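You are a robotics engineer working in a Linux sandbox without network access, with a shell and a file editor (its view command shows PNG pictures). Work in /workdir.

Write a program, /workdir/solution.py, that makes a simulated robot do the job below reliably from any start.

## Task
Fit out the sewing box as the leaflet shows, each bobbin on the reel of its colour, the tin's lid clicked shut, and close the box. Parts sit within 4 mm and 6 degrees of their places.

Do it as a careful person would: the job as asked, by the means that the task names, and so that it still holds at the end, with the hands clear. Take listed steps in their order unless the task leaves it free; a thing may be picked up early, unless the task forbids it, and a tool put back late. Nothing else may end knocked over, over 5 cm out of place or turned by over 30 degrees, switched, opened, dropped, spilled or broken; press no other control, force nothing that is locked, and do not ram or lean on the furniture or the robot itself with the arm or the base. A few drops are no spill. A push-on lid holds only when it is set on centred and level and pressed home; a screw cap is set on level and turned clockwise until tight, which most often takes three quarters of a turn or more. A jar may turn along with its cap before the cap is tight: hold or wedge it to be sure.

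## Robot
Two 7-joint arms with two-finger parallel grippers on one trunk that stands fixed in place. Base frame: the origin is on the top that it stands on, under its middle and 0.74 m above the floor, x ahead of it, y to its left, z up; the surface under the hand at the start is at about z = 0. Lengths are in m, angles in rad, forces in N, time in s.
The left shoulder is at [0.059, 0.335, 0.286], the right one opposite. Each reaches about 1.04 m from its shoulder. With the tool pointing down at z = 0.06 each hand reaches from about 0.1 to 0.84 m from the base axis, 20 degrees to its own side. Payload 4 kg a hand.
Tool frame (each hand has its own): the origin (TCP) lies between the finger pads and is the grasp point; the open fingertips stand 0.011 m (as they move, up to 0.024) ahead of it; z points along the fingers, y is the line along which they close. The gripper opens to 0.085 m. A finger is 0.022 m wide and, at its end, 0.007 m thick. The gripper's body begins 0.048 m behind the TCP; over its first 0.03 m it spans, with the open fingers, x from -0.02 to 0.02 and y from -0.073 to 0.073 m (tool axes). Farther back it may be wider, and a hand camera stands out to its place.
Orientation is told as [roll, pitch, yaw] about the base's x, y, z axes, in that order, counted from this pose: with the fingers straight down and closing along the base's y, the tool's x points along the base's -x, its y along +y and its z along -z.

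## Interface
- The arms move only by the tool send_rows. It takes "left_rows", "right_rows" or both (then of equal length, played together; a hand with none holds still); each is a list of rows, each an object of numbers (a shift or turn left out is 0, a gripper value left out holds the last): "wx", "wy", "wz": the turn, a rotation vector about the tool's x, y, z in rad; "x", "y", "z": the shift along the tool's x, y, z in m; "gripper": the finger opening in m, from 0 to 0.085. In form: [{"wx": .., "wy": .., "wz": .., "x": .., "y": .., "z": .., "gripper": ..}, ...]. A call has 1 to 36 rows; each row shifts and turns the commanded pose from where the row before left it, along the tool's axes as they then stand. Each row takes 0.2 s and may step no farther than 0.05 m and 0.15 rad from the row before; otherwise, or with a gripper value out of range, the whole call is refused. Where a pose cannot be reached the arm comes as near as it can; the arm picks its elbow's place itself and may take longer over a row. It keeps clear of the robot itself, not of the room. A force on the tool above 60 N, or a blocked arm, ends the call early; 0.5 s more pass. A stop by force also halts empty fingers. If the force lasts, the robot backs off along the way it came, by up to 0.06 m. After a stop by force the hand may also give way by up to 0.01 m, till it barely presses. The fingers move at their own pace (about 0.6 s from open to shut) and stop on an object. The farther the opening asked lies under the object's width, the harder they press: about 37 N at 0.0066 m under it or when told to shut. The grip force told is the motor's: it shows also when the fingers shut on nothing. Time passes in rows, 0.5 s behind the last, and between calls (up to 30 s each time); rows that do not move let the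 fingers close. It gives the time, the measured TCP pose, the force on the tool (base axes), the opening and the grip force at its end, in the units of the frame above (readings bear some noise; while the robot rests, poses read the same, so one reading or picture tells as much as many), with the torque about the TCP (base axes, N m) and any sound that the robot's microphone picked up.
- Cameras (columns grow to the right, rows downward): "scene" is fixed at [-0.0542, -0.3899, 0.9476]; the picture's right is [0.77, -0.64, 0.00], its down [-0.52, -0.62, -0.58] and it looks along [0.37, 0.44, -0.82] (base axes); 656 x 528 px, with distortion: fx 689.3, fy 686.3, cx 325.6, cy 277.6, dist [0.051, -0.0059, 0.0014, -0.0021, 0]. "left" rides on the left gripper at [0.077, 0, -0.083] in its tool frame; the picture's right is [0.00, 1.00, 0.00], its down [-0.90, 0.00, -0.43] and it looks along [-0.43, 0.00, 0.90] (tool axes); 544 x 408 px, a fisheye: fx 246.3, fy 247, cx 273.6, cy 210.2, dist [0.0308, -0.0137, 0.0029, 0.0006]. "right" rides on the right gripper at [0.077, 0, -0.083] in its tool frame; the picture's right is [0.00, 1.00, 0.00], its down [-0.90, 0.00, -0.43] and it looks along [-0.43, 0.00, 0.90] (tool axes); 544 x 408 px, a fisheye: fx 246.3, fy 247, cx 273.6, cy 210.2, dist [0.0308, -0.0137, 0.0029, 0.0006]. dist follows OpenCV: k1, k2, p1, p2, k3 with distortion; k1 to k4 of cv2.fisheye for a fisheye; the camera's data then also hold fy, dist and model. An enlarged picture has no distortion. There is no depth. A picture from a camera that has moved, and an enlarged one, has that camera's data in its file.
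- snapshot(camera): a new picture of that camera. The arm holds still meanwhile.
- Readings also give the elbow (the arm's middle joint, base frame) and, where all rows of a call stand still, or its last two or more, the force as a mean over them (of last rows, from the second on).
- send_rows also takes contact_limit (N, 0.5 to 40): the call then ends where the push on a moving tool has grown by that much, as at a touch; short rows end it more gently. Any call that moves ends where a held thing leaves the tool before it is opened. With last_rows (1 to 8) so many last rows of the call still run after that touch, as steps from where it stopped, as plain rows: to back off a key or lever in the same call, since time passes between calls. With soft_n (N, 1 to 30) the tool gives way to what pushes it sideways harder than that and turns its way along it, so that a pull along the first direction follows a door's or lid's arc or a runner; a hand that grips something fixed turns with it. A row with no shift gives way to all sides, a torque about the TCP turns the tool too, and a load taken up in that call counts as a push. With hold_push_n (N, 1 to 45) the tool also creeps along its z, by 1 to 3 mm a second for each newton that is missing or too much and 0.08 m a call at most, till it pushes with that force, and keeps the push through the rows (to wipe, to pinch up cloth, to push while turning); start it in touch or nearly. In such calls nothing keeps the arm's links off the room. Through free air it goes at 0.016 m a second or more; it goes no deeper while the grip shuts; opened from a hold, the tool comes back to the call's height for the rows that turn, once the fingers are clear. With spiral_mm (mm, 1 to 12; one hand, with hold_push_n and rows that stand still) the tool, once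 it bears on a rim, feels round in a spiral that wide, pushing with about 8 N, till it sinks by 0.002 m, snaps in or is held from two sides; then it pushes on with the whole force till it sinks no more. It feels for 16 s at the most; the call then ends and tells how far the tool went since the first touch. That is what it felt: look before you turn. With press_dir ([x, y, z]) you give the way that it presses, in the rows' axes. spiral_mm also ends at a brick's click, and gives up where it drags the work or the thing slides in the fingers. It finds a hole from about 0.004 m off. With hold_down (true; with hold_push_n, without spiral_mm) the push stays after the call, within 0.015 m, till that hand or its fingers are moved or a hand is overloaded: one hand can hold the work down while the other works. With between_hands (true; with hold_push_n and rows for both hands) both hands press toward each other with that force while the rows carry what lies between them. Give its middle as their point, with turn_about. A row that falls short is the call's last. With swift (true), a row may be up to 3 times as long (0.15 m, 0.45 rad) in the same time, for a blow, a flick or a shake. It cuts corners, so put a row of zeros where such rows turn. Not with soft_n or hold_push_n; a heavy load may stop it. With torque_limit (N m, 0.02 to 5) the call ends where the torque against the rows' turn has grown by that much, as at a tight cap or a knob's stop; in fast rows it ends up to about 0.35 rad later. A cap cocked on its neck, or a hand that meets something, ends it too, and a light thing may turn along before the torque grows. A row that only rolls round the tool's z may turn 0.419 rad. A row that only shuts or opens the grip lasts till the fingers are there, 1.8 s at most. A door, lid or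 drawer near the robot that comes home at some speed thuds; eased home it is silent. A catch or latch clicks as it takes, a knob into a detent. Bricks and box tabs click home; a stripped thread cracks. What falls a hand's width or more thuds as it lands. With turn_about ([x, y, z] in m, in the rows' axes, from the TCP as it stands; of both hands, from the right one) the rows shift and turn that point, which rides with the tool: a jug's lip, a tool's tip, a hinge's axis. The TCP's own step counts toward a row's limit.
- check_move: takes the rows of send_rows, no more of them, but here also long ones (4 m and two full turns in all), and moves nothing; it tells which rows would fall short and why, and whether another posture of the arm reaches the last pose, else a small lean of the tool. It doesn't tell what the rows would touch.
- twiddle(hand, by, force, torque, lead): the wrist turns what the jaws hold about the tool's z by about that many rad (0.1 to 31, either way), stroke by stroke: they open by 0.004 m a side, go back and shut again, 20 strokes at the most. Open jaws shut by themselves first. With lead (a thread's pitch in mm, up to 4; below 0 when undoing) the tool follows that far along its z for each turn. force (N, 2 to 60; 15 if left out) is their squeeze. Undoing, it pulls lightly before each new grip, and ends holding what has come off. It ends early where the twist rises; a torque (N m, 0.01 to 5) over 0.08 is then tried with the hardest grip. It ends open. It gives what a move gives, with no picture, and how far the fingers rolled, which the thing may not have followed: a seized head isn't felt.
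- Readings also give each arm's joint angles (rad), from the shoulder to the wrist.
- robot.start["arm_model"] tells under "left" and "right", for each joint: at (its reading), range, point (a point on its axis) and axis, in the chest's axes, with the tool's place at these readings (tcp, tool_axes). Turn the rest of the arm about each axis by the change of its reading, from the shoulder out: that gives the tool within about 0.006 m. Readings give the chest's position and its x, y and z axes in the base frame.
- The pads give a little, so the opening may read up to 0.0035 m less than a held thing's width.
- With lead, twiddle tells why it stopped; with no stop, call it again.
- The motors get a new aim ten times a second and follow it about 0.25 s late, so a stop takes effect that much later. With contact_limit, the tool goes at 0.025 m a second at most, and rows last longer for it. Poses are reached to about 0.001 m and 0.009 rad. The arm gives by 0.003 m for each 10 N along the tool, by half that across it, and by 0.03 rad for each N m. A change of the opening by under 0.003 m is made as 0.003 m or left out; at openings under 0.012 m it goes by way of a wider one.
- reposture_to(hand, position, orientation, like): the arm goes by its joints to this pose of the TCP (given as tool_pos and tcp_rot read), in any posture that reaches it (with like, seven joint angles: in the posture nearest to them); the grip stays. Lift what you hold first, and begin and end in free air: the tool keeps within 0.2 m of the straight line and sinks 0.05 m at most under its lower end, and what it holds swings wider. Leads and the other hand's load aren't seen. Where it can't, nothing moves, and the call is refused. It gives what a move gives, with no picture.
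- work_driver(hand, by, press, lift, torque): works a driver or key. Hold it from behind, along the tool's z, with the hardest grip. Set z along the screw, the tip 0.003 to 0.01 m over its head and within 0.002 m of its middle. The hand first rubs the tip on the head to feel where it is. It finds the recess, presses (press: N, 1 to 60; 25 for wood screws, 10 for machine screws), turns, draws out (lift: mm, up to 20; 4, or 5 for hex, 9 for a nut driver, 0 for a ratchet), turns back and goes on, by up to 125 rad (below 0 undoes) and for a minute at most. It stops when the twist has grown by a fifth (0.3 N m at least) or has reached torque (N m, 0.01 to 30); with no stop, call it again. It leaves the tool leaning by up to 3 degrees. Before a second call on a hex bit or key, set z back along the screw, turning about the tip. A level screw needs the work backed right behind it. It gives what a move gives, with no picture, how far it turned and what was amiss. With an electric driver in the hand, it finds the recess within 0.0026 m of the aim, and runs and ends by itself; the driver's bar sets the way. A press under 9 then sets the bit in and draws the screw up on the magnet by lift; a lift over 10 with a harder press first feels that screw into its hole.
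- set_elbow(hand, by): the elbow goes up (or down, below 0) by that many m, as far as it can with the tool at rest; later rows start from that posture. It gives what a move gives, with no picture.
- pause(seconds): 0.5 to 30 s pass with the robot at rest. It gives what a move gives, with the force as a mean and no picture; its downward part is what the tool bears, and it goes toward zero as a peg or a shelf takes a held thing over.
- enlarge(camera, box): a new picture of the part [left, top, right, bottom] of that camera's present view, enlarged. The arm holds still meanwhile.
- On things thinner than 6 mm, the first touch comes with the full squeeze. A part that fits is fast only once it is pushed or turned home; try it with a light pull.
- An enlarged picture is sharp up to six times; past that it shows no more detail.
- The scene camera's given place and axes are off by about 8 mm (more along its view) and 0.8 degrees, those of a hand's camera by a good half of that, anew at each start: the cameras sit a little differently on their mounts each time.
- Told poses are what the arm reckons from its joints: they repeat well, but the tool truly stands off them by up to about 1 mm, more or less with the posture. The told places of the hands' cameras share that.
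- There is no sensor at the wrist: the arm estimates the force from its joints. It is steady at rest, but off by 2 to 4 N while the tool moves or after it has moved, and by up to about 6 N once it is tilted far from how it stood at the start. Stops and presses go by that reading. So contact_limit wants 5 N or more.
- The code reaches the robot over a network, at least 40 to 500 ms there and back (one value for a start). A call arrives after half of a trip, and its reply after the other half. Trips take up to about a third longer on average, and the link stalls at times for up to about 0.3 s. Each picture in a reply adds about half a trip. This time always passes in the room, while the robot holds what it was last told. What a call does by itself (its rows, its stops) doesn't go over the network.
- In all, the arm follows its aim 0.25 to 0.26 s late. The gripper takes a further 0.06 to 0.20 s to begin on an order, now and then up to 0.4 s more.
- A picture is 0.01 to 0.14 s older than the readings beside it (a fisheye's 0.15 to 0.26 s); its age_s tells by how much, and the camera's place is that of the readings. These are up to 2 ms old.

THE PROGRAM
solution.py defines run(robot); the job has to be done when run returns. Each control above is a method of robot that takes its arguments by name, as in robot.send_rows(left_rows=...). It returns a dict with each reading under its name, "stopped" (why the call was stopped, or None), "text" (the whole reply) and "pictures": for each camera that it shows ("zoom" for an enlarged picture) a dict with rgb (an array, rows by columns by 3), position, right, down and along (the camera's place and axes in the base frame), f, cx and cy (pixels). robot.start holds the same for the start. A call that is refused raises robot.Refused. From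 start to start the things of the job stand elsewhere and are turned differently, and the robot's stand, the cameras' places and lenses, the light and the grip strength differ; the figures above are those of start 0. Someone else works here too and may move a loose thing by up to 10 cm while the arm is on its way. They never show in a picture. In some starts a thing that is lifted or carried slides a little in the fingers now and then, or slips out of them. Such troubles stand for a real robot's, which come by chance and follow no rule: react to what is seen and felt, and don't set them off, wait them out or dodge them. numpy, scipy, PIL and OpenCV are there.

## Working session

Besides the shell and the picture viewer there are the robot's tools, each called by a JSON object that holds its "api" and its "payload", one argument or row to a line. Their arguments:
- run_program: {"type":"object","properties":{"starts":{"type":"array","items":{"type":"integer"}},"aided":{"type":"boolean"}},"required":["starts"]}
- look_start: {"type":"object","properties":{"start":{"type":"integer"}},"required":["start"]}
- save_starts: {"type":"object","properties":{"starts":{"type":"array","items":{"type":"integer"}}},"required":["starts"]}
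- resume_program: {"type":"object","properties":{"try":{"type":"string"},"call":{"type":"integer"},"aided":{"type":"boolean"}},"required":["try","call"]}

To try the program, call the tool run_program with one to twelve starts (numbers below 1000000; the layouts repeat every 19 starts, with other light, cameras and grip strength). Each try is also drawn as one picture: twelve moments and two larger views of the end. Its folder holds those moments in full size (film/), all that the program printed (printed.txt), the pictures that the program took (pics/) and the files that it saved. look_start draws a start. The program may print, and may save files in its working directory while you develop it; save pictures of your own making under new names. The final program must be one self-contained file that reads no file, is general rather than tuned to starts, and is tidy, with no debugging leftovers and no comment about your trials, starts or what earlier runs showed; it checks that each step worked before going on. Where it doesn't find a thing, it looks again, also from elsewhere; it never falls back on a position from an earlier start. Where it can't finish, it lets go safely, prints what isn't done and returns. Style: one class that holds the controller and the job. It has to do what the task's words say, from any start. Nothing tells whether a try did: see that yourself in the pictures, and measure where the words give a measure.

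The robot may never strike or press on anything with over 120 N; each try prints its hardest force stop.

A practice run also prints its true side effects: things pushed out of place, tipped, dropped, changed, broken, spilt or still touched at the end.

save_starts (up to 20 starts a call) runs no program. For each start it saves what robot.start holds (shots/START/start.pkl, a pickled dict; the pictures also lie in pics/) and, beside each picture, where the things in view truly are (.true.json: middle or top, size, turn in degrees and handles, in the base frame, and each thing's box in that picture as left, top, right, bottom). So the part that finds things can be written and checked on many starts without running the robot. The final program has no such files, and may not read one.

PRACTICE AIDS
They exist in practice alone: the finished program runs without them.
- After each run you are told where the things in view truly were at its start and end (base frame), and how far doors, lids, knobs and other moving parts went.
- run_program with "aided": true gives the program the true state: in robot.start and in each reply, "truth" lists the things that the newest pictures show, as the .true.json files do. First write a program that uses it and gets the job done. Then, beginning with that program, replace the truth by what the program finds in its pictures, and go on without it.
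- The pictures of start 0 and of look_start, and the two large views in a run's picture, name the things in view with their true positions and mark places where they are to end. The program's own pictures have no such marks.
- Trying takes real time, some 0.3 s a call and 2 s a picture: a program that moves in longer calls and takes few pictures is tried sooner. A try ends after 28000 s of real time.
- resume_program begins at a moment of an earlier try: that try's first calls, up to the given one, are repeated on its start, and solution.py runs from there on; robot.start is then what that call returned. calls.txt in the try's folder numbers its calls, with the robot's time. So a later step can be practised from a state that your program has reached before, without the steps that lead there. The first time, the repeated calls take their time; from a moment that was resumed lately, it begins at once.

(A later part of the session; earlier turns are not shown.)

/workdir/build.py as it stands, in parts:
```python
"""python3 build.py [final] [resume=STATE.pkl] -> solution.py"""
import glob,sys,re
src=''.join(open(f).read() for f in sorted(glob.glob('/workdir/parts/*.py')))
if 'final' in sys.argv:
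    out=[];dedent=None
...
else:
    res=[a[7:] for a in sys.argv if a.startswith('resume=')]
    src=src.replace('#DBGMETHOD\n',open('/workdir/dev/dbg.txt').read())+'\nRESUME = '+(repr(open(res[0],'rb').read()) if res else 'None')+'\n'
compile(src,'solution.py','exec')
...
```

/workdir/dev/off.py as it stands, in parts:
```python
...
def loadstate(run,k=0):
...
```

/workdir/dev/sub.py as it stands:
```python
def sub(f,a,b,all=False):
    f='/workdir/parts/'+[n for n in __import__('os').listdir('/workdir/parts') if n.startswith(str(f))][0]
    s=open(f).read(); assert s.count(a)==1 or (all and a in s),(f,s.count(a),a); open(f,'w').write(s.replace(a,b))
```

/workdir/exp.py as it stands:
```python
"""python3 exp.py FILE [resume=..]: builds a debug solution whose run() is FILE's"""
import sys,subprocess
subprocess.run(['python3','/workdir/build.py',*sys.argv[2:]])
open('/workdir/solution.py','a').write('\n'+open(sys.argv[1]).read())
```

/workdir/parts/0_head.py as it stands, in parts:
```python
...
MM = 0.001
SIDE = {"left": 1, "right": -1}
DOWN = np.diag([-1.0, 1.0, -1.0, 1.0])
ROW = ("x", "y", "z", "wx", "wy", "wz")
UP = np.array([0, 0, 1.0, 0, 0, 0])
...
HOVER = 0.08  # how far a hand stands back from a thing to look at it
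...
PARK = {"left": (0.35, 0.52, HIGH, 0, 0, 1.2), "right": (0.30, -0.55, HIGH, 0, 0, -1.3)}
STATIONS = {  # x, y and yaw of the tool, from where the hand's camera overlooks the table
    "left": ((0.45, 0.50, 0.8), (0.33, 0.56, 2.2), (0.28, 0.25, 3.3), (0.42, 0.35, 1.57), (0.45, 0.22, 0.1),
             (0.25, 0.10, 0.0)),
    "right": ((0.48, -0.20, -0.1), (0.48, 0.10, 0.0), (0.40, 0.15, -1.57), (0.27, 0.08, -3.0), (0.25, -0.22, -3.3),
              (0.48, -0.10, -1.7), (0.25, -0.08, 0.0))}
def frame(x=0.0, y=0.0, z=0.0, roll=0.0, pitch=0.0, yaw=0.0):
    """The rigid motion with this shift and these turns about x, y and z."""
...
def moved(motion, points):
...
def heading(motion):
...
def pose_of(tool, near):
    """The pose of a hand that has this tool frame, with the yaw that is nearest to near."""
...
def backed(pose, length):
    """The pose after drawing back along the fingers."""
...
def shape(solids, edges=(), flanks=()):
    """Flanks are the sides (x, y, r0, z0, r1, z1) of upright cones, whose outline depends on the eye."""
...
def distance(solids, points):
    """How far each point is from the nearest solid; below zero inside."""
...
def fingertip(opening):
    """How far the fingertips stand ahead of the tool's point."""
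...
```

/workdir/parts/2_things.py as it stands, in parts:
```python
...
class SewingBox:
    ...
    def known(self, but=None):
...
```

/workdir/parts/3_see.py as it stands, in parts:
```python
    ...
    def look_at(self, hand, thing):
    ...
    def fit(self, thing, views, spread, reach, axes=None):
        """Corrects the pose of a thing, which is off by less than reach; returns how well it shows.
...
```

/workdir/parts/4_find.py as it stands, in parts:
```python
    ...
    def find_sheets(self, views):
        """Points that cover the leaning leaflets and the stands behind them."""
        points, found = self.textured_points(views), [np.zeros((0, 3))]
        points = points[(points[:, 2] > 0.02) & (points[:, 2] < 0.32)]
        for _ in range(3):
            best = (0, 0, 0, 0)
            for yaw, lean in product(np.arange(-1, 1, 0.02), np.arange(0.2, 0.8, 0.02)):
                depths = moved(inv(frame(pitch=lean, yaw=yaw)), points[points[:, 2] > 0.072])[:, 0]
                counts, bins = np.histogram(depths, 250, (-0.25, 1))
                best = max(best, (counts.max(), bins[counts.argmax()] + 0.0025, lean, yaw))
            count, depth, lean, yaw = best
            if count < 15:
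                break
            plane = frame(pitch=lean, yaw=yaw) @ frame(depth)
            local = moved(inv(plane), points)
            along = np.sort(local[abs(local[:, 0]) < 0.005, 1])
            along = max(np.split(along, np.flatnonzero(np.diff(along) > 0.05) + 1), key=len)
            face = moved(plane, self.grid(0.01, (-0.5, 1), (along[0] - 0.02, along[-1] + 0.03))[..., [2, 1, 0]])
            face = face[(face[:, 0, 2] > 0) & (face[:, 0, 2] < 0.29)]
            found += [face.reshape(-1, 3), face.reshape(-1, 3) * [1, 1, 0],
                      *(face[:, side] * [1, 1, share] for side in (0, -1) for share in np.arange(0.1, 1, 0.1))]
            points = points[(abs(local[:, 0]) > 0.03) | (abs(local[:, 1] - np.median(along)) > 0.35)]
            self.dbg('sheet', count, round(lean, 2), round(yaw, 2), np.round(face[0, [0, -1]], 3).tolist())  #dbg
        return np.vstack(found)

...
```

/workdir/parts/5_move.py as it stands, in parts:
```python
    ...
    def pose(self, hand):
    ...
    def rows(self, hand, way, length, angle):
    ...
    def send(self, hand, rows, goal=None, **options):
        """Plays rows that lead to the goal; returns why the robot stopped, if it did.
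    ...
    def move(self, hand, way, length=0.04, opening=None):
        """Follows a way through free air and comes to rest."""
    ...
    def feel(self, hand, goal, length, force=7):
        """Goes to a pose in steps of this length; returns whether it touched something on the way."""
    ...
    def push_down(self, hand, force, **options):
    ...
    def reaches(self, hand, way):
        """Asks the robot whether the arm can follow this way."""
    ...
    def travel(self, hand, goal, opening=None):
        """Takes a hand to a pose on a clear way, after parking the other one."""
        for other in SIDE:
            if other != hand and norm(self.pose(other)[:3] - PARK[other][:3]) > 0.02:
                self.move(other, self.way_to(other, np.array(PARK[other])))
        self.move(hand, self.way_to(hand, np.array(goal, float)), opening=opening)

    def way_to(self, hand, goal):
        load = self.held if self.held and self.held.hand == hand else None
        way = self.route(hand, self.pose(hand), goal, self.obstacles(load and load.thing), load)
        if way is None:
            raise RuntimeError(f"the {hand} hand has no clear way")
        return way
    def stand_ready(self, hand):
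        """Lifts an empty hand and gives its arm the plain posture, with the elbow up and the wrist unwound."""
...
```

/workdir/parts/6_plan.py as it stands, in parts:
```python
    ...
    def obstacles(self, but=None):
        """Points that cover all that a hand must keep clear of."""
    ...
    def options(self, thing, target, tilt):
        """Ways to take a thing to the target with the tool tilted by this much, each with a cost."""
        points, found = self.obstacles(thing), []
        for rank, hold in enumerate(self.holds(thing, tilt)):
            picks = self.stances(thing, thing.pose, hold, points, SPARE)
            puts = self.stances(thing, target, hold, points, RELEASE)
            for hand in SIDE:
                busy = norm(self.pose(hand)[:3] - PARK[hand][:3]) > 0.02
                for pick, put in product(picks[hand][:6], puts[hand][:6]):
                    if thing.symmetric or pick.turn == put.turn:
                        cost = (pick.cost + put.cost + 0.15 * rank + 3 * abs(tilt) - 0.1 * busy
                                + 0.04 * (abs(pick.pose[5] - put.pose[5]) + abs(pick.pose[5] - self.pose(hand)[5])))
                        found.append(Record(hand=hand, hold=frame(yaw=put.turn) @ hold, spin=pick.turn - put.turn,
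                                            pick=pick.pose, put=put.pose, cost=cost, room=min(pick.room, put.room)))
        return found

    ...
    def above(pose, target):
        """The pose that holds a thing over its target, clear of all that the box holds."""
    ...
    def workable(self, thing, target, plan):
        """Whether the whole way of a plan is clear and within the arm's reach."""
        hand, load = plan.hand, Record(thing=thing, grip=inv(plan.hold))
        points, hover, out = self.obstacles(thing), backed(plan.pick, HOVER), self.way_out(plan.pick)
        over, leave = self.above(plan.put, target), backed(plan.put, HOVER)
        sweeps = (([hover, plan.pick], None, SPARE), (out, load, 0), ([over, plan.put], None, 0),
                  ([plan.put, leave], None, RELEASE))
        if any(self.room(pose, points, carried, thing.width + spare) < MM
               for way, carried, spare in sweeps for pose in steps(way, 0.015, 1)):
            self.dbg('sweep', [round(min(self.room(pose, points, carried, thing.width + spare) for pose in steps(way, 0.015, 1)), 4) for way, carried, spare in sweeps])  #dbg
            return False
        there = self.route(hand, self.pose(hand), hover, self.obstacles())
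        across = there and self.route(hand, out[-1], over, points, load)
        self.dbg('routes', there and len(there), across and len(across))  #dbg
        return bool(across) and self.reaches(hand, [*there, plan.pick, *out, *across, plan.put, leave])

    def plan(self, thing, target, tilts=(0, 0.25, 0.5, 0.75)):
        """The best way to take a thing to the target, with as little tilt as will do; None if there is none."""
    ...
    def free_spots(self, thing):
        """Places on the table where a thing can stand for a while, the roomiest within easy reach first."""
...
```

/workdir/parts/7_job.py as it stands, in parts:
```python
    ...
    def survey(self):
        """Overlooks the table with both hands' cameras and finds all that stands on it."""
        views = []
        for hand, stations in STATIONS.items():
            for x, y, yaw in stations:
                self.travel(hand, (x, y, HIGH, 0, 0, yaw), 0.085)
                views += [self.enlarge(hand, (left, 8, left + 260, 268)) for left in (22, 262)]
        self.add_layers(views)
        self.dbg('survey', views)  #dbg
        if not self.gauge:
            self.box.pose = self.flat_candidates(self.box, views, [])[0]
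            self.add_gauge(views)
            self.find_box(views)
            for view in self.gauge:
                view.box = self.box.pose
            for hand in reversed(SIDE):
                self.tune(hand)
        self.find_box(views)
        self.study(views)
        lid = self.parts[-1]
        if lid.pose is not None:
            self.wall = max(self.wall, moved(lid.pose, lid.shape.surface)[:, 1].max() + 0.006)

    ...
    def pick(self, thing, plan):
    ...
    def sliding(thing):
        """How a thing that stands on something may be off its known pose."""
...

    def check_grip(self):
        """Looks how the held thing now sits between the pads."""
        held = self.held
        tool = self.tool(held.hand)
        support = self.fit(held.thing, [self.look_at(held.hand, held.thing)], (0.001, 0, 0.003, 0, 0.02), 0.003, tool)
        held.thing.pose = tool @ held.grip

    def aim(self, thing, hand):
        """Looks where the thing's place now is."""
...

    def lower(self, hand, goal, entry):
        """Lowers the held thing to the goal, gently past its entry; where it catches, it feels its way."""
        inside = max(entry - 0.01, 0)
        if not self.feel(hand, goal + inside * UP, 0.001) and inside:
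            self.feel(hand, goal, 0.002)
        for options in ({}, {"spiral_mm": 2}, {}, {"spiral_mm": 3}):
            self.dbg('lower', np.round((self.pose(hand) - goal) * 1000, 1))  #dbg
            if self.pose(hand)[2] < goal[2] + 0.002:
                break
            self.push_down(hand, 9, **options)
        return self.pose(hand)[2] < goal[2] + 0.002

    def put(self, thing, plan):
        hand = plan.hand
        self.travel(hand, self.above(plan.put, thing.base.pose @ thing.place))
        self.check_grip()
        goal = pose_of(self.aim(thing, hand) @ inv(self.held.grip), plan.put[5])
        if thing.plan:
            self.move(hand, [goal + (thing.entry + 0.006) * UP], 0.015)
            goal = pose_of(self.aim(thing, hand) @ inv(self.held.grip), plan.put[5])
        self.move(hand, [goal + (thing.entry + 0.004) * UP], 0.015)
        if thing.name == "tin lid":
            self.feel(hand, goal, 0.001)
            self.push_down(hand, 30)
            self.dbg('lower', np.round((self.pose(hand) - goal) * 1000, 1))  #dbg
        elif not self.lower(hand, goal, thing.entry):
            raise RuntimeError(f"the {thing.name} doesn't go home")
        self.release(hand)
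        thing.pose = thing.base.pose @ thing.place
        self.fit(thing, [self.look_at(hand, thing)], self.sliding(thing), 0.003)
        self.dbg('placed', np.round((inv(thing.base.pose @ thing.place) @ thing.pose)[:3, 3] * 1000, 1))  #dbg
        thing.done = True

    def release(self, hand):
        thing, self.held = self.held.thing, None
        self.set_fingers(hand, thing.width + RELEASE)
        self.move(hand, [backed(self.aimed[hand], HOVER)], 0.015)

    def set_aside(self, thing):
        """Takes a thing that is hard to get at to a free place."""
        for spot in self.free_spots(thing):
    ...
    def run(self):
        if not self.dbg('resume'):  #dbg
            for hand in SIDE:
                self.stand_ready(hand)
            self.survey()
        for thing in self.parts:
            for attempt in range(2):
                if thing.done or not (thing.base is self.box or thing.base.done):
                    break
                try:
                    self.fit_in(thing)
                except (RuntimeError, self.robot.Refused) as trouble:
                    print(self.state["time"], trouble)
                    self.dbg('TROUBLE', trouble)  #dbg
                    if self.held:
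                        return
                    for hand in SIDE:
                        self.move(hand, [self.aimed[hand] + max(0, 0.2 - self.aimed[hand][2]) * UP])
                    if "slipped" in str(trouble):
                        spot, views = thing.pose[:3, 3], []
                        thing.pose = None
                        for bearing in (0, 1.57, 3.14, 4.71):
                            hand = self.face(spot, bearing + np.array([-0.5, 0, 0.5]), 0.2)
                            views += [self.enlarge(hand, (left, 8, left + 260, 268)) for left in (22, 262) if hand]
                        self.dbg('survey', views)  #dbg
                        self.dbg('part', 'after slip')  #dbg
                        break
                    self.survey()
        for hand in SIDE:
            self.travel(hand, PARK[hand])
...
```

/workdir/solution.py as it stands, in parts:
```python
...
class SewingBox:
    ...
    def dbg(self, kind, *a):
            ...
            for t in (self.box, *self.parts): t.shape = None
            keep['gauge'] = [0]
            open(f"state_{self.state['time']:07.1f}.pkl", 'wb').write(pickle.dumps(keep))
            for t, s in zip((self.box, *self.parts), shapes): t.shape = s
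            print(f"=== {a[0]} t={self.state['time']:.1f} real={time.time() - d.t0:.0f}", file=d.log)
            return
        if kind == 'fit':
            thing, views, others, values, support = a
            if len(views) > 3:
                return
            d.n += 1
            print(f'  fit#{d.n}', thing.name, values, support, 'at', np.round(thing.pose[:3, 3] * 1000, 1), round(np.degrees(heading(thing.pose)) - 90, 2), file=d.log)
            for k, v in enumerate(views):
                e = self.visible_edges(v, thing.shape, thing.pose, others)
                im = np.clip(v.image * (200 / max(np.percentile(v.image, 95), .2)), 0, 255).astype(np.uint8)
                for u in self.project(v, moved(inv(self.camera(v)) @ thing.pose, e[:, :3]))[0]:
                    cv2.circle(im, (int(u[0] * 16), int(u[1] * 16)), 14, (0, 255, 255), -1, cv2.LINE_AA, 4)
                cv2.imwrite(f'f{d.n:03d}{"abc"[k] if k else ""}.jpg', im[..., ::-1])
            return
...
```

View /tmp/a.png

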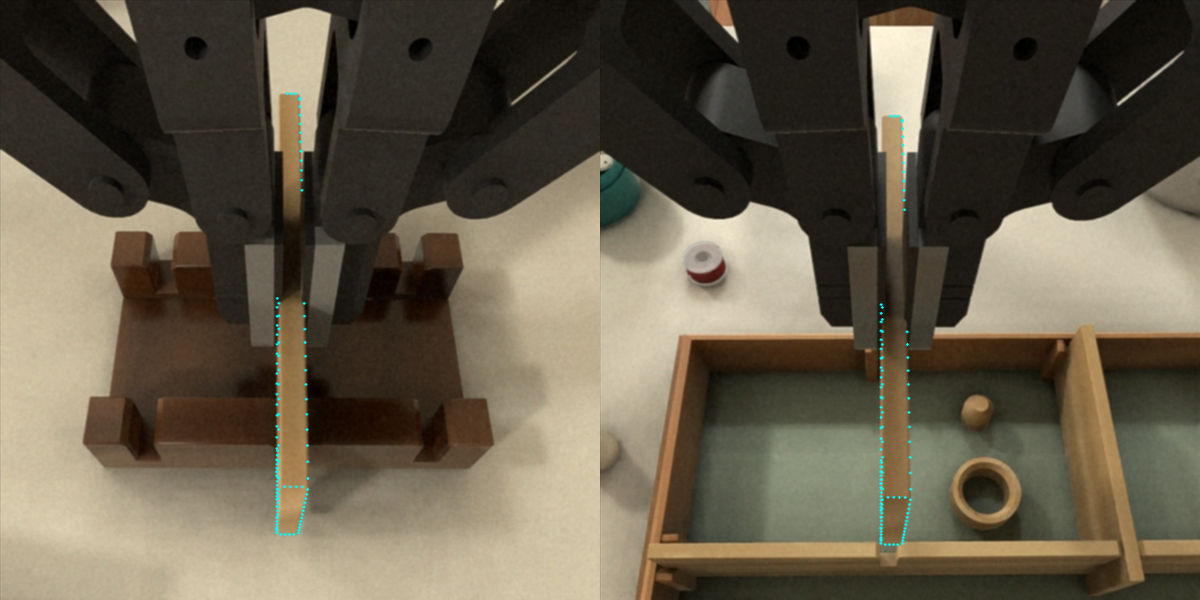

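```bash
cd /workdir && python3 - <<'E'
import sys; sys.path.insert(0,'dev')
from sub import sub
sub(5,'''        """Takes a hand to a pose on a clear way, after parking the other one."""
        for other in SIDE:
            if other != hand and norm(self.pose(other)[:3] - PARK[other][:3]) > 0.02:
                self.move(other, self.way_to(other, np.array(PARK[other])))
        self.move(hand, self.way_to(hand, np.array(goal, float)), opening=opening)
''','''        """Takes a hand to a pose on a clear way, after parking the other one."""
        self.park(OTHER[hand])
        self.move(hand, self.way_to(hand, np.array(goal, float)), opening=opening)

    def parked(self, hand):
        return norm(self.pose(hand)[:3] - PARK[hand][:3]) < 0.02

    def park(self, hand):
        if not self.parked(hand):
            self.move(hand, self.way_to(hand, np.array(PARK[hand])))
''')
sub(0,'''SIDE = {"left": 1, "right": -1}
''','''SIDE = {"left": 1, "right": -1}
OTHER = {"left": "right", "right": "left"}
''')
sub(6,'''                busy = norm(self.pose(hand)[:3] - PARK[hand][:3]) > 0.02
''','')
sub(6,"3 * abs(tilt) - 0.1 * busy","3 * abs(tilt) + 0.1 * self.parked(hand)")
sub(6,'''        return bool(across) and self.reaches(''','''        if not across:
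            return False
        self.park(OTHER[hand])
        return self.reaches(''')
sub(7,'''        """Looks how the held thing now sits between the pads."""
        held = self.held
        tool = self.tool(held.hand)
        support = self.fit(held.thing, [self.look_at(held.hand, held.thing)], (0.001, 0, 0.003, 0, 0.02), 0.003, tool)
        held.thing.pose = tool @ held.grip
''','''        """Looks whether the held thing has slid or swung between the pads."""
        held, thing = self.held, self.held.thing
        tool, view, fits = self.tool(held.hand), self.look_at(held.hand, thing), []
        pads = tool @ frame(z=fingertip(held.opening) - 8 * MM)
        for slide, swing in product((0, 3, 6, 9, -3), (0, -0.08, 0.08, -0.16, 0.16) if jarred else (0,)):
            thing.pose = frame(z=-slide * MM) @ pads @ frame(pitch=swing) @ inv(pads) @ tool @ held.grip
            support = self.fit(thing, [view], (0.0003, 0.0002, 0.001, 0.002, 0.006), 0.001, pads)
            fits.append((support + 0.03 * (slide == swing == 0), thing.pose))
        self.dbg('grip', np.round([f[0] for f in fits], 2), [round((f[1] - tool @ held.grip)[2, 3] * 1000, 1) for f in fits[:25:5 if jarred else 1]])  #dbg
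        best = max(fits, key=lambda fit: fit[0])[1]
        if norm(moved(best, thing.shape.surface) - moved(tool @ held.grip, thing.shape.surface), axis=1).max() > 2 * MM:
            held.grip = inv(tool) @ best
            self.dbg('SLID')  #dbg
        thing.pose = tool @ held.grip
''')
sub(7,"def check_grip(self):","def check_grip(self, jarred=False):")
s=open('parts/7_job.py').read()
a=s.index('    def lower('); b=s.index('    def release(')
s=s[:a]+'''    def lower(self, hand, goal, entry):
        """Lowers the held thing to the goal, gently past its entry; where it catches, it feels round for the way."""
        inside = max(entry - 0.01, 0)
        if not self.feel(hand, goal + inside * UP, 0.001) and inside:
            self.feel(hand, goal, 0.002)
        for size in (1.2, 2.0):
            self.dbg('lower', np.round((self.pose(hand) - goal) * 1000, 1))  #dbg
            if self.pose(hand)[2] < goal[2] + 0.0025:
                break
            middle = self.aimed[hand] - 1.5 * MM * UP
            ring = [middle + size * MM * np.r_[x, y, 0, 0, 0, 0] for x, y in ((1, 0), (0, 1), (-1, 0), (0, -1), (1, 0))]
            self.send(hand, self.rows(hand, [middle, *ring, middle], MM, 1), middle)
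            self.feel(hand, goal, 0.002, 9)
        return self.pose(hand)[2] < goal[2] + 0.0025

    def insert(self, thing, plan):
        """Takes the held thing to its place; where it sticks, lifts it out and aims anew."""
        hand = plan.hand
        for attempt, offset in enumerate((0, 0, 0.8, -0.8)):
            self.check_grip(attempt > 0)
            goal = pose_of(self.aim(thing, hand) @ inv(self.held.grip), plan.put[5])
            if thing.plan:
                self.move(hand, [goal + (thing.entry + 0.012) * UP], 0.015)
                goal = pose_of(self.aim(thing, hand) @ frame(0, offset * MM) @ inv(self.held.grip), plan.put[5])
            self.move(hand, [goal + (thing.entry + 0.006) * UP], 0.015)
            if self.lower(hand, goal, thing.entry) or thing.name == "tin lid":
                return
            self.move(hand, [self.aimed[hand] + (thing.entry + 0.02) * UP], 0.006)
        raise RuntimeError(f"the {thing.name} doesn't go home")

    def put(self, thing, plan):
        hand = plan.hand
        self.travel(hand, self.above(plan.put, thing.base.pose @ thing.place))
        self.insert(thing, plan)
        if thing.name == "tin lid":
            self.push_down(hand, 30)
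        self.release(hand)
        thing.pose = thing.base.pose @ thing.place
        self.fit(thing, [self.look_at(hand, thing)], self.sliding(thing), 0.003)
        self.dbg('placed', np.round((inv(thing.base.pose @ thing.place) @ thing.pose)[:3, 3] * 1000, 1))  #dbg
        thing.done = True

'''+s[b:]
s=s.replace('''        views = []
        for hand, stations in STATIONS.items():
''','''        views = []
        for hand in SIDE:
            self.stand_ready(hand)
        for hand, stations in STATIONS.items():
''').replace('''            for hand in SIDE:
                self.stand_ready(hand)
            self.survey()''','''            self.survey()''')
s=s.replace('''                    if "slipped" in str(trouble):''','''                    if "slipped" in str(trouble) or 1:''')
open('parts/7_job.py','w').write(s)
s=open('dev/dbg.txt').read()
s=s.replace('''            if len(views) > 3:
                return
''','''            import sys
            if len(views) > 3 or sys._getframe(2).f_code.co_name == 'check_grip' and sys._getframe(2).f_locals['fits']:
                return
''')
open('dev/dbg.txt','w').write(s)
E
python3 build.py; cat dev/t11.py
```

```text
1255 lines
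from gt import *
for n in map(int,sys.argv[1:]):
    fn=f'/tmp/st{n}.pkl'
    b=blank(); del b.opening; b.wall=0.70
    if not os.path.exists(fn):
        b.opening=lambda h:0.085
        V=survey(b,f'007_start{n}'); b.add_layers(V); b.box.pose=b.flat_candidates(b.box,V,[])[1]; b.add_gauge(V); b.find_box(V); b.study(V)
        pickle.dump(([t.pose for t in (b.box,*b.parts)],b.sheets,b.clutter),open(fn,'wb'))
    P,b.sheets,b.clutter=pickle.load(open(fn,'rb'))
    for t,p in zip((b.box,*b.parts),P): t.pose=p
    lid=b.parts[-1]; b.wall = max(b.wall, moved(lid.pose, lid.shape.surface)[:, 1].max() + 0.006)
    cur={h:np.array(PARK[h]) for h in SIDE}; b.pose=lambda h:cur[h]; b.reaches=lambda h,w:True
    b.dbg=lambda k,*a:(k=="sweep" or k=="routes" and not a[1]) and print("   ",k,*a)
    print('start',n)
    for h,S in STATIONS.items():
        print(h,[round(strain(h,np.array([x,y,HIGH,0,0,w])),2) for x,y,w in S],round(strain(h,np.array(PARK[h])),2))
    for t in b.parts:
        t0=time.time(); T=t.base.pose@t.place
        p=b.plan(t,T)
        if p is None:
            for s in b.free_spots(t):
                q=b.plan(t,s)
                if q: print('  relay',q.hand,np.round(q.pick,2),np.round(q.put,2),round(q.cost,2),round(q.room*1000,1)); t.pose=s; break
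            p=b.plan(t,T)
        if p is None: print(t.name,'NONE',np.round(t.pose[:3,3],3))
        else:
            print(f'{t.name:20s}',p.hand[0],np.round(p.pick[[0,1,2,4,5]],3),np.round(p.put[[2,5]],3),'cost',round(p.cost,2),'room',round(p.room*1000,1),f'{time.time()-t0:.1f}s')
            cur={h:np.array(PARK[h]) for h in SIDE}; cur[p.hand]=backed(p.put,HOVER)
        t.pose=T; t.done=True
```

```bash
cd /workdir && python3 - <<'E'
import sys; sys.path.insert(0,'dev')
from sub import sub
sub(7,'''            if self.lower(hand, goal, thing.entry) or thing.name == "tin lid":
                return
''','''            if thing.name == "tin lid":
                self.feel(hand, goal, 0.001)
                self.dbg('lower', np.round((self.pose(hand) - goal) * 1000, 1))  #dbg
                return
            if self.lower(hand, goal, thing.entry):
                return
''')
E
cat > dev/t21.py <<'E'
exec(open('/workdir/dev/off.py').read())
np.set_printoptions(suppress=True,linewidth=200)
for run in sys.argv[2:]:
    b=loadstate(run,0)
    cur={h:np.array(PARK[h]) for h in SIDE}; b.pose=lambda h:cur[h]; b.reaches=lambda h,w:True; b.park=lambda h:None
    b.dbg=lambda k,*a:None
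    print(run,[t.name for t in b.parts if t.pose is None])
    for i,t in enumerate(b.parts):
        t0=time.time(); T=t.base.pose@t.place
        if i>=int(sys.argv[1]):
            p=b.plan(t,T)
            if p is None:
                for s in b.free_spots(t):
                    q=b.plan(t,s)
                    if q: print('  relay',q.hand,np.round(q.pick,2),np.round(q.put,2),round(q.cost,2),round(q.room*1000,1)); t.pose=s; break
                p=b.plan(t,T)
            if p is None: print(t.name,'NONE',np.round(t.pose[:3,3],3))
            else:
                print(f'{t.name:14s}',p.hand[0],np.round(p.pick[[0,1,2,4,5]],3),np.round(p.put[[2,5]],3),'cost',round(p.cost,2),'room',round(p.room*1000,1),f'{time.time()-t0:.1f}s')
                cur={h:np.array(PARK[h]) for h in SIDE}; cur[p.hand]=backed(p.put,HOVER)
        t.pose=T; t.done=True
E
python3 dev/t21.py 14 013_start1 013_start2 013_start3 013_start4
```

```text
013_start1 []
needle case    r [ 0.49  -0.051  0.048  0.    -2.094] [ 0.056 -3.141] cost 0.84 room 12.0 0.6s
thimble        l [ 0.471  0.319  0.037 -0.25   1.309] [0.045 3.142] cost 3.14 room 2.9 1.3s
pincushion     r [ 0.121  0.114  0.037  0.25  -0.785] [ 0.046 -2.094] cost 2.84 room 3.3 1.1s
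button tin     r [ 0.559 -0.124  0.03   0.    -1.309] [ 0.039 -2.356] cost 2.49 room 2.1 0.9s
tin lid        r [ 0.482 -0.188  0.023  0.    -2.094] [ 0.053 -1.57 ] cost 1.03 room 6.0 0.3s
box lid        l [0.175 0.525 0.102 0.    1.485] [0.124 1.571] cost 1.64 room 12.0 0.4s
013_start2 []
needle case    r [ 0.463 -0.159  0.048  0.    -3.142] [ 0.056 -3.208] cost 0.84 room 12.0 1.5s
thimble        r [ 0.432 -0.026  0.035  0.    -3.142] [ 0.043 -3.208] cost 1.38 room 5.4 0.5s
pincushion     r [ 0.487  0.134  0.03   0.    -0.524] [ 0.038 -0.851] cost 2.55 room 2.1 0.4s
button tin     r [ 0.532 -0.207  0.037 -0.25  -1.309] [ 0.046 -1.113] cost 2.62 room 3.5 0.9s
tin lid        l [ 0.224 -0.2    0.023  0.     1.309] [0.053 1.505] cost 1.29 room 6.0 0.3s
box lid        l [0.174 0.531 0.102 0.    2.895] [0.124 1.505] cost 1.57 room 12.0 0.5s
013_start3 []
needle case    r [0.486 0.185 0.048 0.    0.   ] [0.056 0.001] cost 1.14 room 12.0 0.4s
thimble        r [0.14  0.076 0.035 0.    0.   ] [0.043 0.001] cost 1.66 room 5.4 0.4s
pincushion     r [ 0.453  0.265  0.037  0.25  -2.094] [ 0.046 -2.094] cost 2.74 room 3.3 1.0s
button tin     r [ 0.621 -0.179  0.03   0.    -0.785] [ 0.039 -2.356] cost 2.53 room 2.1 0.4s
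tin lid        r [ 0.589 -0.065  0.023  0.    -4.451] [ 0.053 -4.188] cost 1.3 room 5.3 3.2s
box lid NONE [0.253 0.501 0.   ]
013_start4 []
needle case    r [0.467 0.209 0.048 0.    0.   ] [ 0.056 -0.   ] cost 1.24 room 12.0 0.4s
thimble        r [ 0.241  0.017  0.035  0.    -1.047] [ 0.043 -0.262] cost 1.45 room 5.4 0.4s
pincushion     r [ 0.439  0.14   0.03   0.    -3.927] [ 0.038 -3.927] cost 2.57 room 2.1 0.5s
button tin     r [ 0.094 -0.014  0.038  0.5   -0.262] [ 0.046 -2.095] cost 3.29 room 4.6 2.3s
tin lid        r [ 0.489 -0.192  0.023  0.    -1.833] [ 0.053 -1.571] cost 1.03 room 6.0 0.2s
box lid        l [0.134 0.576 0.102 0.    3.56 ] [0.124 4.712] cost 1.2 room 12.0 0.7s
```

```bash
cd /workdir && cat > dev/t22.py <<'E'
exec(open('/workdir/dev/off.py').read())
np.set_printoptions(suppress=True,linewidth=200)
b=loadstate('013_start3',0)
cur={h:np.array(PARK[h]) for h in SIDE}; b.pose=lambda h:cur[h]; b.reaches=lambda h,w:True; b.park=lambda h:None
for t in b.parts[:-1]: t.pose=t.base.pose@t.place; t.done=True
t=b.parts[-1]; n=[0]
def d(k,*a):
    n[0]+=1
    if n[0]<9: print(k,*a)
b.dbg=d
print(np.degrees(heading(t.pose)), b.plan(t,t.base.pose@t.place,(0,)))
P=b.obstacles(t); D=distance(t.shape.solids,moved(inv(t.pose),P)); print(np.round(P[D<0.003][:10],3),D.min())
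E
python3 dev/t22.py
```

```text
167.38389577808863 None
[[0.295 0.355 0.007]
 [0.288 0.362 0.007]
 [0.282 0.37  0.007]
 [0.276 0.377 0.007]
 [0.269 0.385 0.007]
 [0.263 0.393 0.007]
 [0.256 0.4   0.007]
 [0.25  0.408 0.007]
 [0.243 0.416 0.007]
 [0.237 0.423 0.007]] -0.028477449473802624
```

```bash
cd /workdir && grep -a "sheet" runs/013_start*/log.txt runs/012_start0/log.txt | cut -c1-200
```

```text
runs/013_start1/log.txt:  sheet 778 0.52 0.0 [[0.522, -0.067, 0.001], [0.522, 0.383, 0.001]]
runs/013_start1/log.txt:  sheet 122 0.54 -0.02 [[0.348, -0.678, 0.005], [0.356, -0.259, 0.005]]
runs/013_start2/log.txt:  sheet 636 0.56 0.0 [[0.524, -0.045, 0.002], [0.524, 0.395, 0.002]]
runs/013_start2/log.txt:  sheet 125 0.54 0.0 [[0.357, -0.692, 0.007], [0.357, -0.252, 0.007]]
runs/013_start3/log.txt:  sheet 501 0.54 0.0 [[0.536, -0.011, 0.005], [0.536, 0.469, 0.005]]
runs/013_start3/log.txt:  sheet 95 0.52 0.0 [[0.356, -0.71, 0.003], [0.356, -0.22, 0.003]]
runs/013_start3/log.txt:  sheet 15 0.44 0.7 [[0.301, 0.347, 0.007], [0.134, 0.546, 0.007]]
runs/013_start4/log.txt:  sheet 707 0.5 0.02 [[0.541, -0.078, 0.002], [0.532, 0.392, 0.002]]
runs/013_start4/log.txt:  sheet 160 0.52 0.0 [[0.356, -0.689, 0.003], [0.356, -0.249, 0.003]]
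```

```bash
cd /workdir && python3 - <<'E'
import sys; sys.path.insert(0,'dev')
from sub import sub
sub(4,'''        points = points[(points[:, 2] > 0.02) & (points[:, 2] < 0.32)]
''','''        points = points[(points[:, 2] > 0.02) & (points[:, 2] < 0.32)]
        for thing in self.known():
            points = points[distance(thing.shape.solids, moved(inv(thing.pose), points)) > 0.03]
''')
sub(4,"if count < 15:","if count < 25:")
E
python3 build.py
```

```text
1261 lines
```

{"api": "run_program", "payload": {
  "starts": [2,4,5]
}}

```text
start 2: the program ran to its end; ended at 828 s after 428 calls; force stops 0; side effects: sb lid is still touched; picture: runs/014_start2/film.png
truly, at the start (base frame, m): sewing box middle [0.28, 0.189, 0.018], turned -94.0 degrees; long divider middle [0.437, 0.501, 0.026], turned -98.0 degrees; short divider middle [0.403, 0.506, 0.026], turned -98.0 degrees; short divider middle [0.369, 0.511, 0.026], turned -98.0 degrees; peg rail middle [0.361, -0.123, 0.034], turned -88.0 degrees; cotton reel middle [0.223, -0.085, 0.022], turned 49.0 degrees; full bobbin middle [0.113, 0.19, 0.006], turned 38.0 degrees; cotton reel middle [0.445, 0.225, 0.022], turned -52.0 degrees; full bobbin middle [0.16, -0.182, 0.006], turned 87.0 degrees; cotton reel middle [0.095, -0.047, 0.022], turned 157.0 degrees; full bobbin middle [0.502, -0.045, 0.006], turned 161.0 degrees; cotton reel middle [0.43, 0.066, 0.022], turned 100.0 degrees; full bobbin middle [0.055, -0.119, 0.006], turned 28.0 degrees; cotton reel middle [0.451, -0.083, 0.022], turned 21.0 degrees; full bobbin middle [0.255, -0.037, 0.006], turned 165.0 degrees; felt pincushion middle [0.488, 0.133, 0.018], turned -80.0 degrees
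truly, at the end (base frame, m): sewing box middle [0.281, 0.189, 0.018], turned -94.0 degrees; long divider middle [0.288, 0.188, 0.028], turned -94.0 degrees; short divider middle [0.253, 0.231, 0.028], turned -4.0 degrees; short divider middle [0.247, 0.151, 0.028], turned -4.0 degrees; peg rail middle [0.331, 0.184, 0.042], turned -94.0 degrees; cotton reel middle [0.337, 0.274, 0.038], turned 61.0 degrees; full bobbin middle [0.337, 0.274, 0.066], turned 34.0 degrees; cotton reel middle [0.334, 0.228, 0.038], turned -56.0 degrees; full bobbin middle [0.334, 0.228, 0.066], turned 98.0 degrees; cotton reel middle [0.332, 0.183, 0.038], turned 138.0 degrees; full bobbin middle [0.331, 0.184, 0.066], turned -37.0 degrees; cotton reel middle [0.329, 0.14, 0.038], turned 111.0 degrees; cotton reel middle [0.326, 0.094, 0.038], turned 17.0 degrees; full bobbin middle [0.326, 0.094, 0.066], turned -168.0 degrees; felt pincushion middle [0.486, 0.145, 0.018], turned -76.0 degrees; steel thimble middle [0.225, 0.193, 0.019], turned 174.0 degrees
689.4 the grip on the pincushion has failed
826.7 the box isn't where it was

start 4: the program ran to its end; ended at 323 s after 176 calls; force stops 0; side effects: sb rail is still touched; picture: runs/014_start4/film.png
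truly, at the start (base frame, m): sewing box middle [0.285, 0.185, 0.018], turned -90.0 degrees; long divider middle [0.455, 0.418, 0.026], turned -79.0 degrees; short divider middle [0.422, 0.412, 0.026], turned -79.0 degrees; short divider middle [0.389, 0.405, 0.026], turned -79.0 degrees; peg rail middle [0.354, -0.094, 0.034], turned -89.0 degrees; cotton reel middle [0.214, -0.135, 0.022], turned 177.0 degrees; full bobbin middle [0.141, 0.055, 0.006], turned 5.0 degrees; cotton reel middle [0.27, -0.14, 0.022], turned -154.0 degrees; full bobbin middle [0.48, 0.072, 0.006], turned 139.0 degrees; cotton reel middle [0.223, -0.2, 0.022], turned -35.0 degrees; full bobbin middle [0.175, -0.222, 0.006], turned 82.0 degrees; cotton reel middle [0.08, -0.136, 0.022], turned 62.0 degrees; full bobbin middle [0.132, -0.253, 0.006], turned -62.0 degrees; cotton reel middle [0.278, -0.235, 0.022], turned -178.0 degrees; full bobbin middle [0.1, 0.18, 0.006], turned -30.0 degrees; felt pincushion middle [0.438, 0.141, 0.018], turned -9.0 degrees
truly, at the end (base frame, m): sewing box middle [0.285, 0.185, 0.018], turned -90.0 degrees; long divider middle [0.293, 0.185, 0.028], turned -90.0 degrees; short divider middle [0.255, 0.145, 0.028], turned 0.0 degrees; short divider middle [0.255, 0.225, 0.028], turned 0.0 degrees; peg rail middle [0.332, 0.188, 0.139], turned -78.0 degrees; cotton reel middle [0.214, -0.135, 0.022], turned 177.0 degrees; full bobbin middle [0.141, 0.055, 0.006], turned 5.0 degrees; cotton reel middle [0.27, -0.14, 0.022], turned -154.0 degrees; full bobbin middle [0.48, 0.072, 0.006], turned 139.0 degrees; cotton reel middle [0.223, -0.2, 0.022], turned -35.0 degrees; full bobbin middle [0.175, -0.222, 0.006], turned 82.0 degrees; cotton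 reel middle [0.08, -0.136, 0.022], turned 62.0 degrees; full bobbin middle [0.132, -0.253, 0.006], turned -62.0 degrees; cotton reel middle [0.278, -0.235, 0.022], turned -178.0 degrees; full bobbin middle [0.1, 0.18, 0.006], turned -30.0 degrees; felt pincushion middle [0.438, 0.141, 0.018], turned -9.0 degrees
322.6 the peg rail doesn't go home

start 5: the program ran to its end; ended at 389 s after 205 calls; force stops 0; side effects: sb reel yellow is still touched; picture: runs/014_start5/film.png
truly, at the start (base frame, m): sewing box middle [0.285, 0.185, 0.018], turned -90.0 degrees; long divider middle [0.482, 0.449, 0.026], turned -74.0 degrees; short divider middle [0.45, 0.439, 0.026], turned -74.0 degrees; short divider middle [0.417, 0.43, 0.026], turned -74.0 degrees; peg rail middle [0.331, -0.108, 0.034], turned -89.0 degrees; cotton reel middle [0.151, -0.017, 0.022], turned -175.0 degrees; full bobbin middle [0.14, 0.226, 0.006], turned 130.0 degrees; cotton reel middle [0.546, -0.093, 0.022], turned 111.0 degrees; full bobbin middle [0.122, -0.211, 0.006], turned 17.0 degrees; cotton reel middle [0.065, -0.117, 0.022], turned 164.0 degrees; full bobbin middle [0.49, 0.09, 0.006], turned -39.0 degrees; cotton reel middle [0.399, -0.216, 0.022], turned 47.0 degrees; full bobbin middle [0.112, -0.167, 0.006], turned -163.0 degrees; cotton reel middle [0.104, 0.151, 0.022], turned -75.0 degrees; full bobbin middle [0.445, 0.099, 0.006], turned 109.0 degrees; felt pincushion middle [0.57, -0.18, 0.018], turned -70.0 degrees
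truly, at the end (base frame, m): sewing box middle [0.285, 0.185, 0.018], turned -90.0 degrees; long divider middle [0.294, 0.185, 0.028], turned -90.0 degrees; short divider middle [0.255, 0.145, 0.028], turned 0.0 degrees; short divider middle [0.256, 0.225, 0.028], turned 0.0 degrees; peg rail middle [0.334, 0.185, 0.042], turned -91.0 degrees; cotton reel middle [0.335, 0.274, 0.038], turned 140.0 degrees; full bobbin middle [0.14, 0.226, 0.006], turned 130.0 degrees; cotton reel middle [0.509, -0.038, 0.115], turned 106.0 degrees; full bobbin middle [0.122, -0.211, 0.006], turned 17.0 degrees; cotton reel middle [0.065, -0.117, 0.022], turned 164.0 degrees; full bobbin middle [0.49, 0.09, 0.006], turned -39.0 degrees; cotton reel middle [0.399, -0.216, 0.022], turned 47.0 degrees; full bobbin middle [0.112, -0.167, 0.006], turned -163.0 degrees; cotton reel middle [0.104, 0.151, 0.022], turned -75.0 degrees; full bobbin middle [0.445, 0.099, 0.006], turned 109.0 degrees; felt pincushion middle [0.57, -0.18, 0.018], turned -70.0 degrees
388.7 the right arm fell short of its goal
```

```bash
cd /workdir; for r in runs/014_start2 runs/014_start4 runs/014_start5; do echo "--- $r"; grep -a "===\| lower \|TROUBLE\|placed\|  grip \|SLID" $r/log.txt | awk '/===/{printf "\n%s %s %s:", $2,$3,$4; next} {gsub(/ +/," "); printf "%s;", $0}' | sed 's/lower/L/g; s/t=[0-9.]*//; s/\[ /[/g; s/np.float64(\([-0-9.]*\))/\1/g' | cut -c1-330; echo; done
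```

```text
--- runs/014_start2

long divider : grip [0.89 0.86 0.86 0.76 0.77] [-0.8, -0.9, -1.0, -4.5, 2.7]; L [-0.2 -0.2 0.4 2. 3. 0.3]; placed [0.1 -0.1 0. ];
left short divider: grip [0.84 0.81 0.62 0.54 0.6 ] [-0.2, -0.1, -4.0, -7.5, 2.9]; L [-0.1 -0.1 17.8 0. 2. -1.9]; L [-0.9 0. 0.5 0. 2. -1.9]; placed [-0.4 -0.3 0. ];
right short divider: grip [0.87 0.84 0.77 0.61 0.84] [-0.4, -0.5, -2.6, -8.9, -0.3]; L [0.5 -0. -0.2 -1. -2. -1.2]; placed [-0.5 0.2 0. ];
peg rail : grip [0.89 0.87 0.86 0.84 0.85] [0.3, -0.4, -1.4, -2.1, 0.8]; L [0.2 -0.3 0.2 2. -2. -1.5]; placed [0. 0. 0.];
red reel : grip [0.74 0.39 0.37 0.31 0.28] [-0.0, -2.1, -5.6, -7.9, 3.6]; L [-0. 0.3 1.1 2. -2. -0.6]; placed [0. 0.4 0. ];
yellow reel : grip [0.71 0.4 0.29 0.28 0.36] [-0.4, -3.1, -6.3, -10.0, 2.2]; L [0.3 -0.1 1.8 -3. 0. 1.1]; placed [0.1 -0. 0. ];
green reel : grip [0.73 0.37 0.3 0.26 0.3 ] [0.8, -1.7, -6.7, -8.9, 3.3]; L [0.8 -0.3 1.4 -3. 0. -3.3]; placed [0.7 -0.2 0. ];
blue reel : grip [0.73 0.38 0.31 0.26 0.41] [0.5, -2.4, -6.1, -8.7, 2.9]; L [0.5 0.5 2.3 -5. 0. -0.9]; placed [0.1 0.9 0. ];
purple reel : grip [0.73 0.38 0.32 0.26 0.33] [0.2, -2.2, -5.3, -9.1, 2.1]; L [-0.3 1.4 1.8 -0. 0. 0.5]; placed [-0.6 2.1 0. ];
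red bobbin : grip [0.56 0.28 0.25 0.31 0.52] [-0.7, -2.6, -5.3, -10.3, -0.4]; L [0.7 0.6 1.9 -1. -1. -4. ]; placed [0.6 1.8 0. ];
yellow bobbin : grip [0.63 0.38 0.33 0.3 0.27] [-1.0, -2.8, -3.1, -8.9, 2.1]; L [0.2 -0.2 17.9 1. 1. -0.1]; L [0. 1.4 1.6 1. -2. 1.9]; placed [-0.2 3. 0. ];
green bobbin : grip [0.67 0.62 0.24 0.23 0.63] [-0.1, -0.4, -7.1, -8.5, 0.1]; L [0.2 -0.2 1. 0. 1. 4.5]; placed [-0.7 -0.5 0. ];
blue bobbin : grip [0.56 0.33 0.19 0.32 0.27] [-0.8, -2.9, -5.7, -8.8, 4.3]; L [1.1 -0.1 1.8 -2. 4. 3.1]; placed [0.8 0.9 0. ];
purple bobbin : grip [0.64 0.33 0.22 0.28 0.26] [-0.7, -3.2, -4.8, -8.6, 2.1]; L [0.3 -0.4 1.1 -2. 0. 1.5]; placed [0. 0.4 0. ];
needle case : grip [0.69 0.56 0.42 0.48 0.67] [0.5, -2.8, -6.6, -9.9, 1.7]; L [0.7 -0.1 10. 2. -2. -3.2]; L [0.3 -0.2 8.2 0. 0. -3.2]; placed [-0.5 -0.4 0. ];
thimble  real=657: grip [0.78 0.27 0.34 0.32 0.75] [0.9, -3.5, -8.6, -9.0, 1.2]; L [-0.2 0.5 -0.4 0. -2. 2.7]; placed [-0.1 0.4 0. ];
pincushion  real=682: TROUBLE the grip on the pincushion has failed;
after slip :
button tin : grip [0.73 0.32 0.34 0.3 0.28] [0.8, -2.8, -5.5, -7.7, 2.7]; L [-0. -0.6 1.1 2. 0. -3.9]; placed [0.1 -0.4 0. ];
tin lid : grip [0.44 0.18 0.22 0.12 0.33] [1.0, -2.6, -5.8, -7.4, 1.8]; L [0.3 -0.5 2.2 -3. -2. 0.9]; placed [0.8 0.3 0. ];
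box lid : grip [0.87 0.77 0.34 0.36 0.74] [-0.3, -0.3, -9.6, -11.1, -0.3]; TROUBLE the box isn't where it was;

--- runs/014_start4

long divider : grip [0.83 0.77 0.72 0.72 0.8 ] [-0.5, -1.5, -5.2, -5.4, -0.3]; L [0.1 -0. 0.2 -2. 5. -2.3]; placed [0.1 0.7 0. ];
left short divider: grip [0.8 0.68 0.62 0.57 0.77] [0.2, -3.4, -5.2, -7.4, 0.2]; L [-0. 0.2 0.7 -2. -2. -3.6]; placed [0.4 -0. 0. ];
right short divider: grip [0.85 0.78 0.77 0.57 0.76] [-0.0, -1.8, -4.4, -9.2, 2.3]; L [0.1 0.4 0.1 -2. -1. 2.7]; placed [0. 0.2 0. ];
peg rail : grip [0.47 0.46 0.45 0.46 0.4 ] [-3.0, -4.3, -5.7, -7.0, -0.4]; SLID; L [1. -0.6 37.4 2.4 -1. -2.3]; L [0.6 -0.7 37.4 0.4 -1. -2.3]; grip [0.47 0.4 0.42 0.44 0.36 0.4 0.36 0.41 0.45 0.41 0.35 0.46 0.39 0.46 0.41 0.32 0.46 0.35 0.44 0.41 0.45 0.43 0.42 0.41 0.39] [1.8, -1.9, -4.3, -5.8, 3.1]; SLID; L [0.9 -0.2 39.1 1.2

--- runs/014_start5

long divider : grip [0.85 0.79 0.78 0.76 0.8 ] [-0.4, -2.5, -3.4, -4.8, 0.3]; L [0. -0.4 12.7 0. -4. 0.2]; L [0.4 -0.3 12.7 0. 0. 2.2]; grip [0.71 0.76 0.59 0.79 0.53 0.7 0.83 0.59 0.78 0.53 0.8 0.83 0.63 0.77 0.57 0.8 0.83 0.63 0.74 0.54 0.64 0.77 0.55 0.77 0.5 ] [-2.1, -3.0, -9.3, -10.2, 0.7]; SLID; L [-0.4 -0.3 8.8 -2.5 -2. -
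left short divider: grip [0.84 0.82 0.82 0.8 0.82] [-1.1, -1.5, -1.8, -2.3, -0.7]; L [0.1 -0. 0.8 -1. 1. 3. ]; placed [0.1 0.6 0. ];
right short divider: grip [0.85 0.83 0.83 0.82 0.81] [-0.4, -1.6, -2.7, -3.7, 0.5]; L [0.3 -0.4 0.6 -3. -3. 2.6]; placed [-0.3 0.1 0. ];
peg rail : grip [0.92 0.89 0.87 0.84 0.89] [0.0, -0.6, -1.2, -1.9, 0.7]; L [0.3 0.4 -0.2 -0. 2. -3.3]; placed [0.3 0.7 0. ];
red reel : grip [0.76 0.39 0.37 0.35 0.35] [0.0, -2.5, -6.0, -7.7, 0.9]; L [1.6 0.1 1.1 1. 1. -4.3]; placed [0.6 -0.1 0. ];
yellow reel : TROUBLE the right arm fell short of its goal;
```

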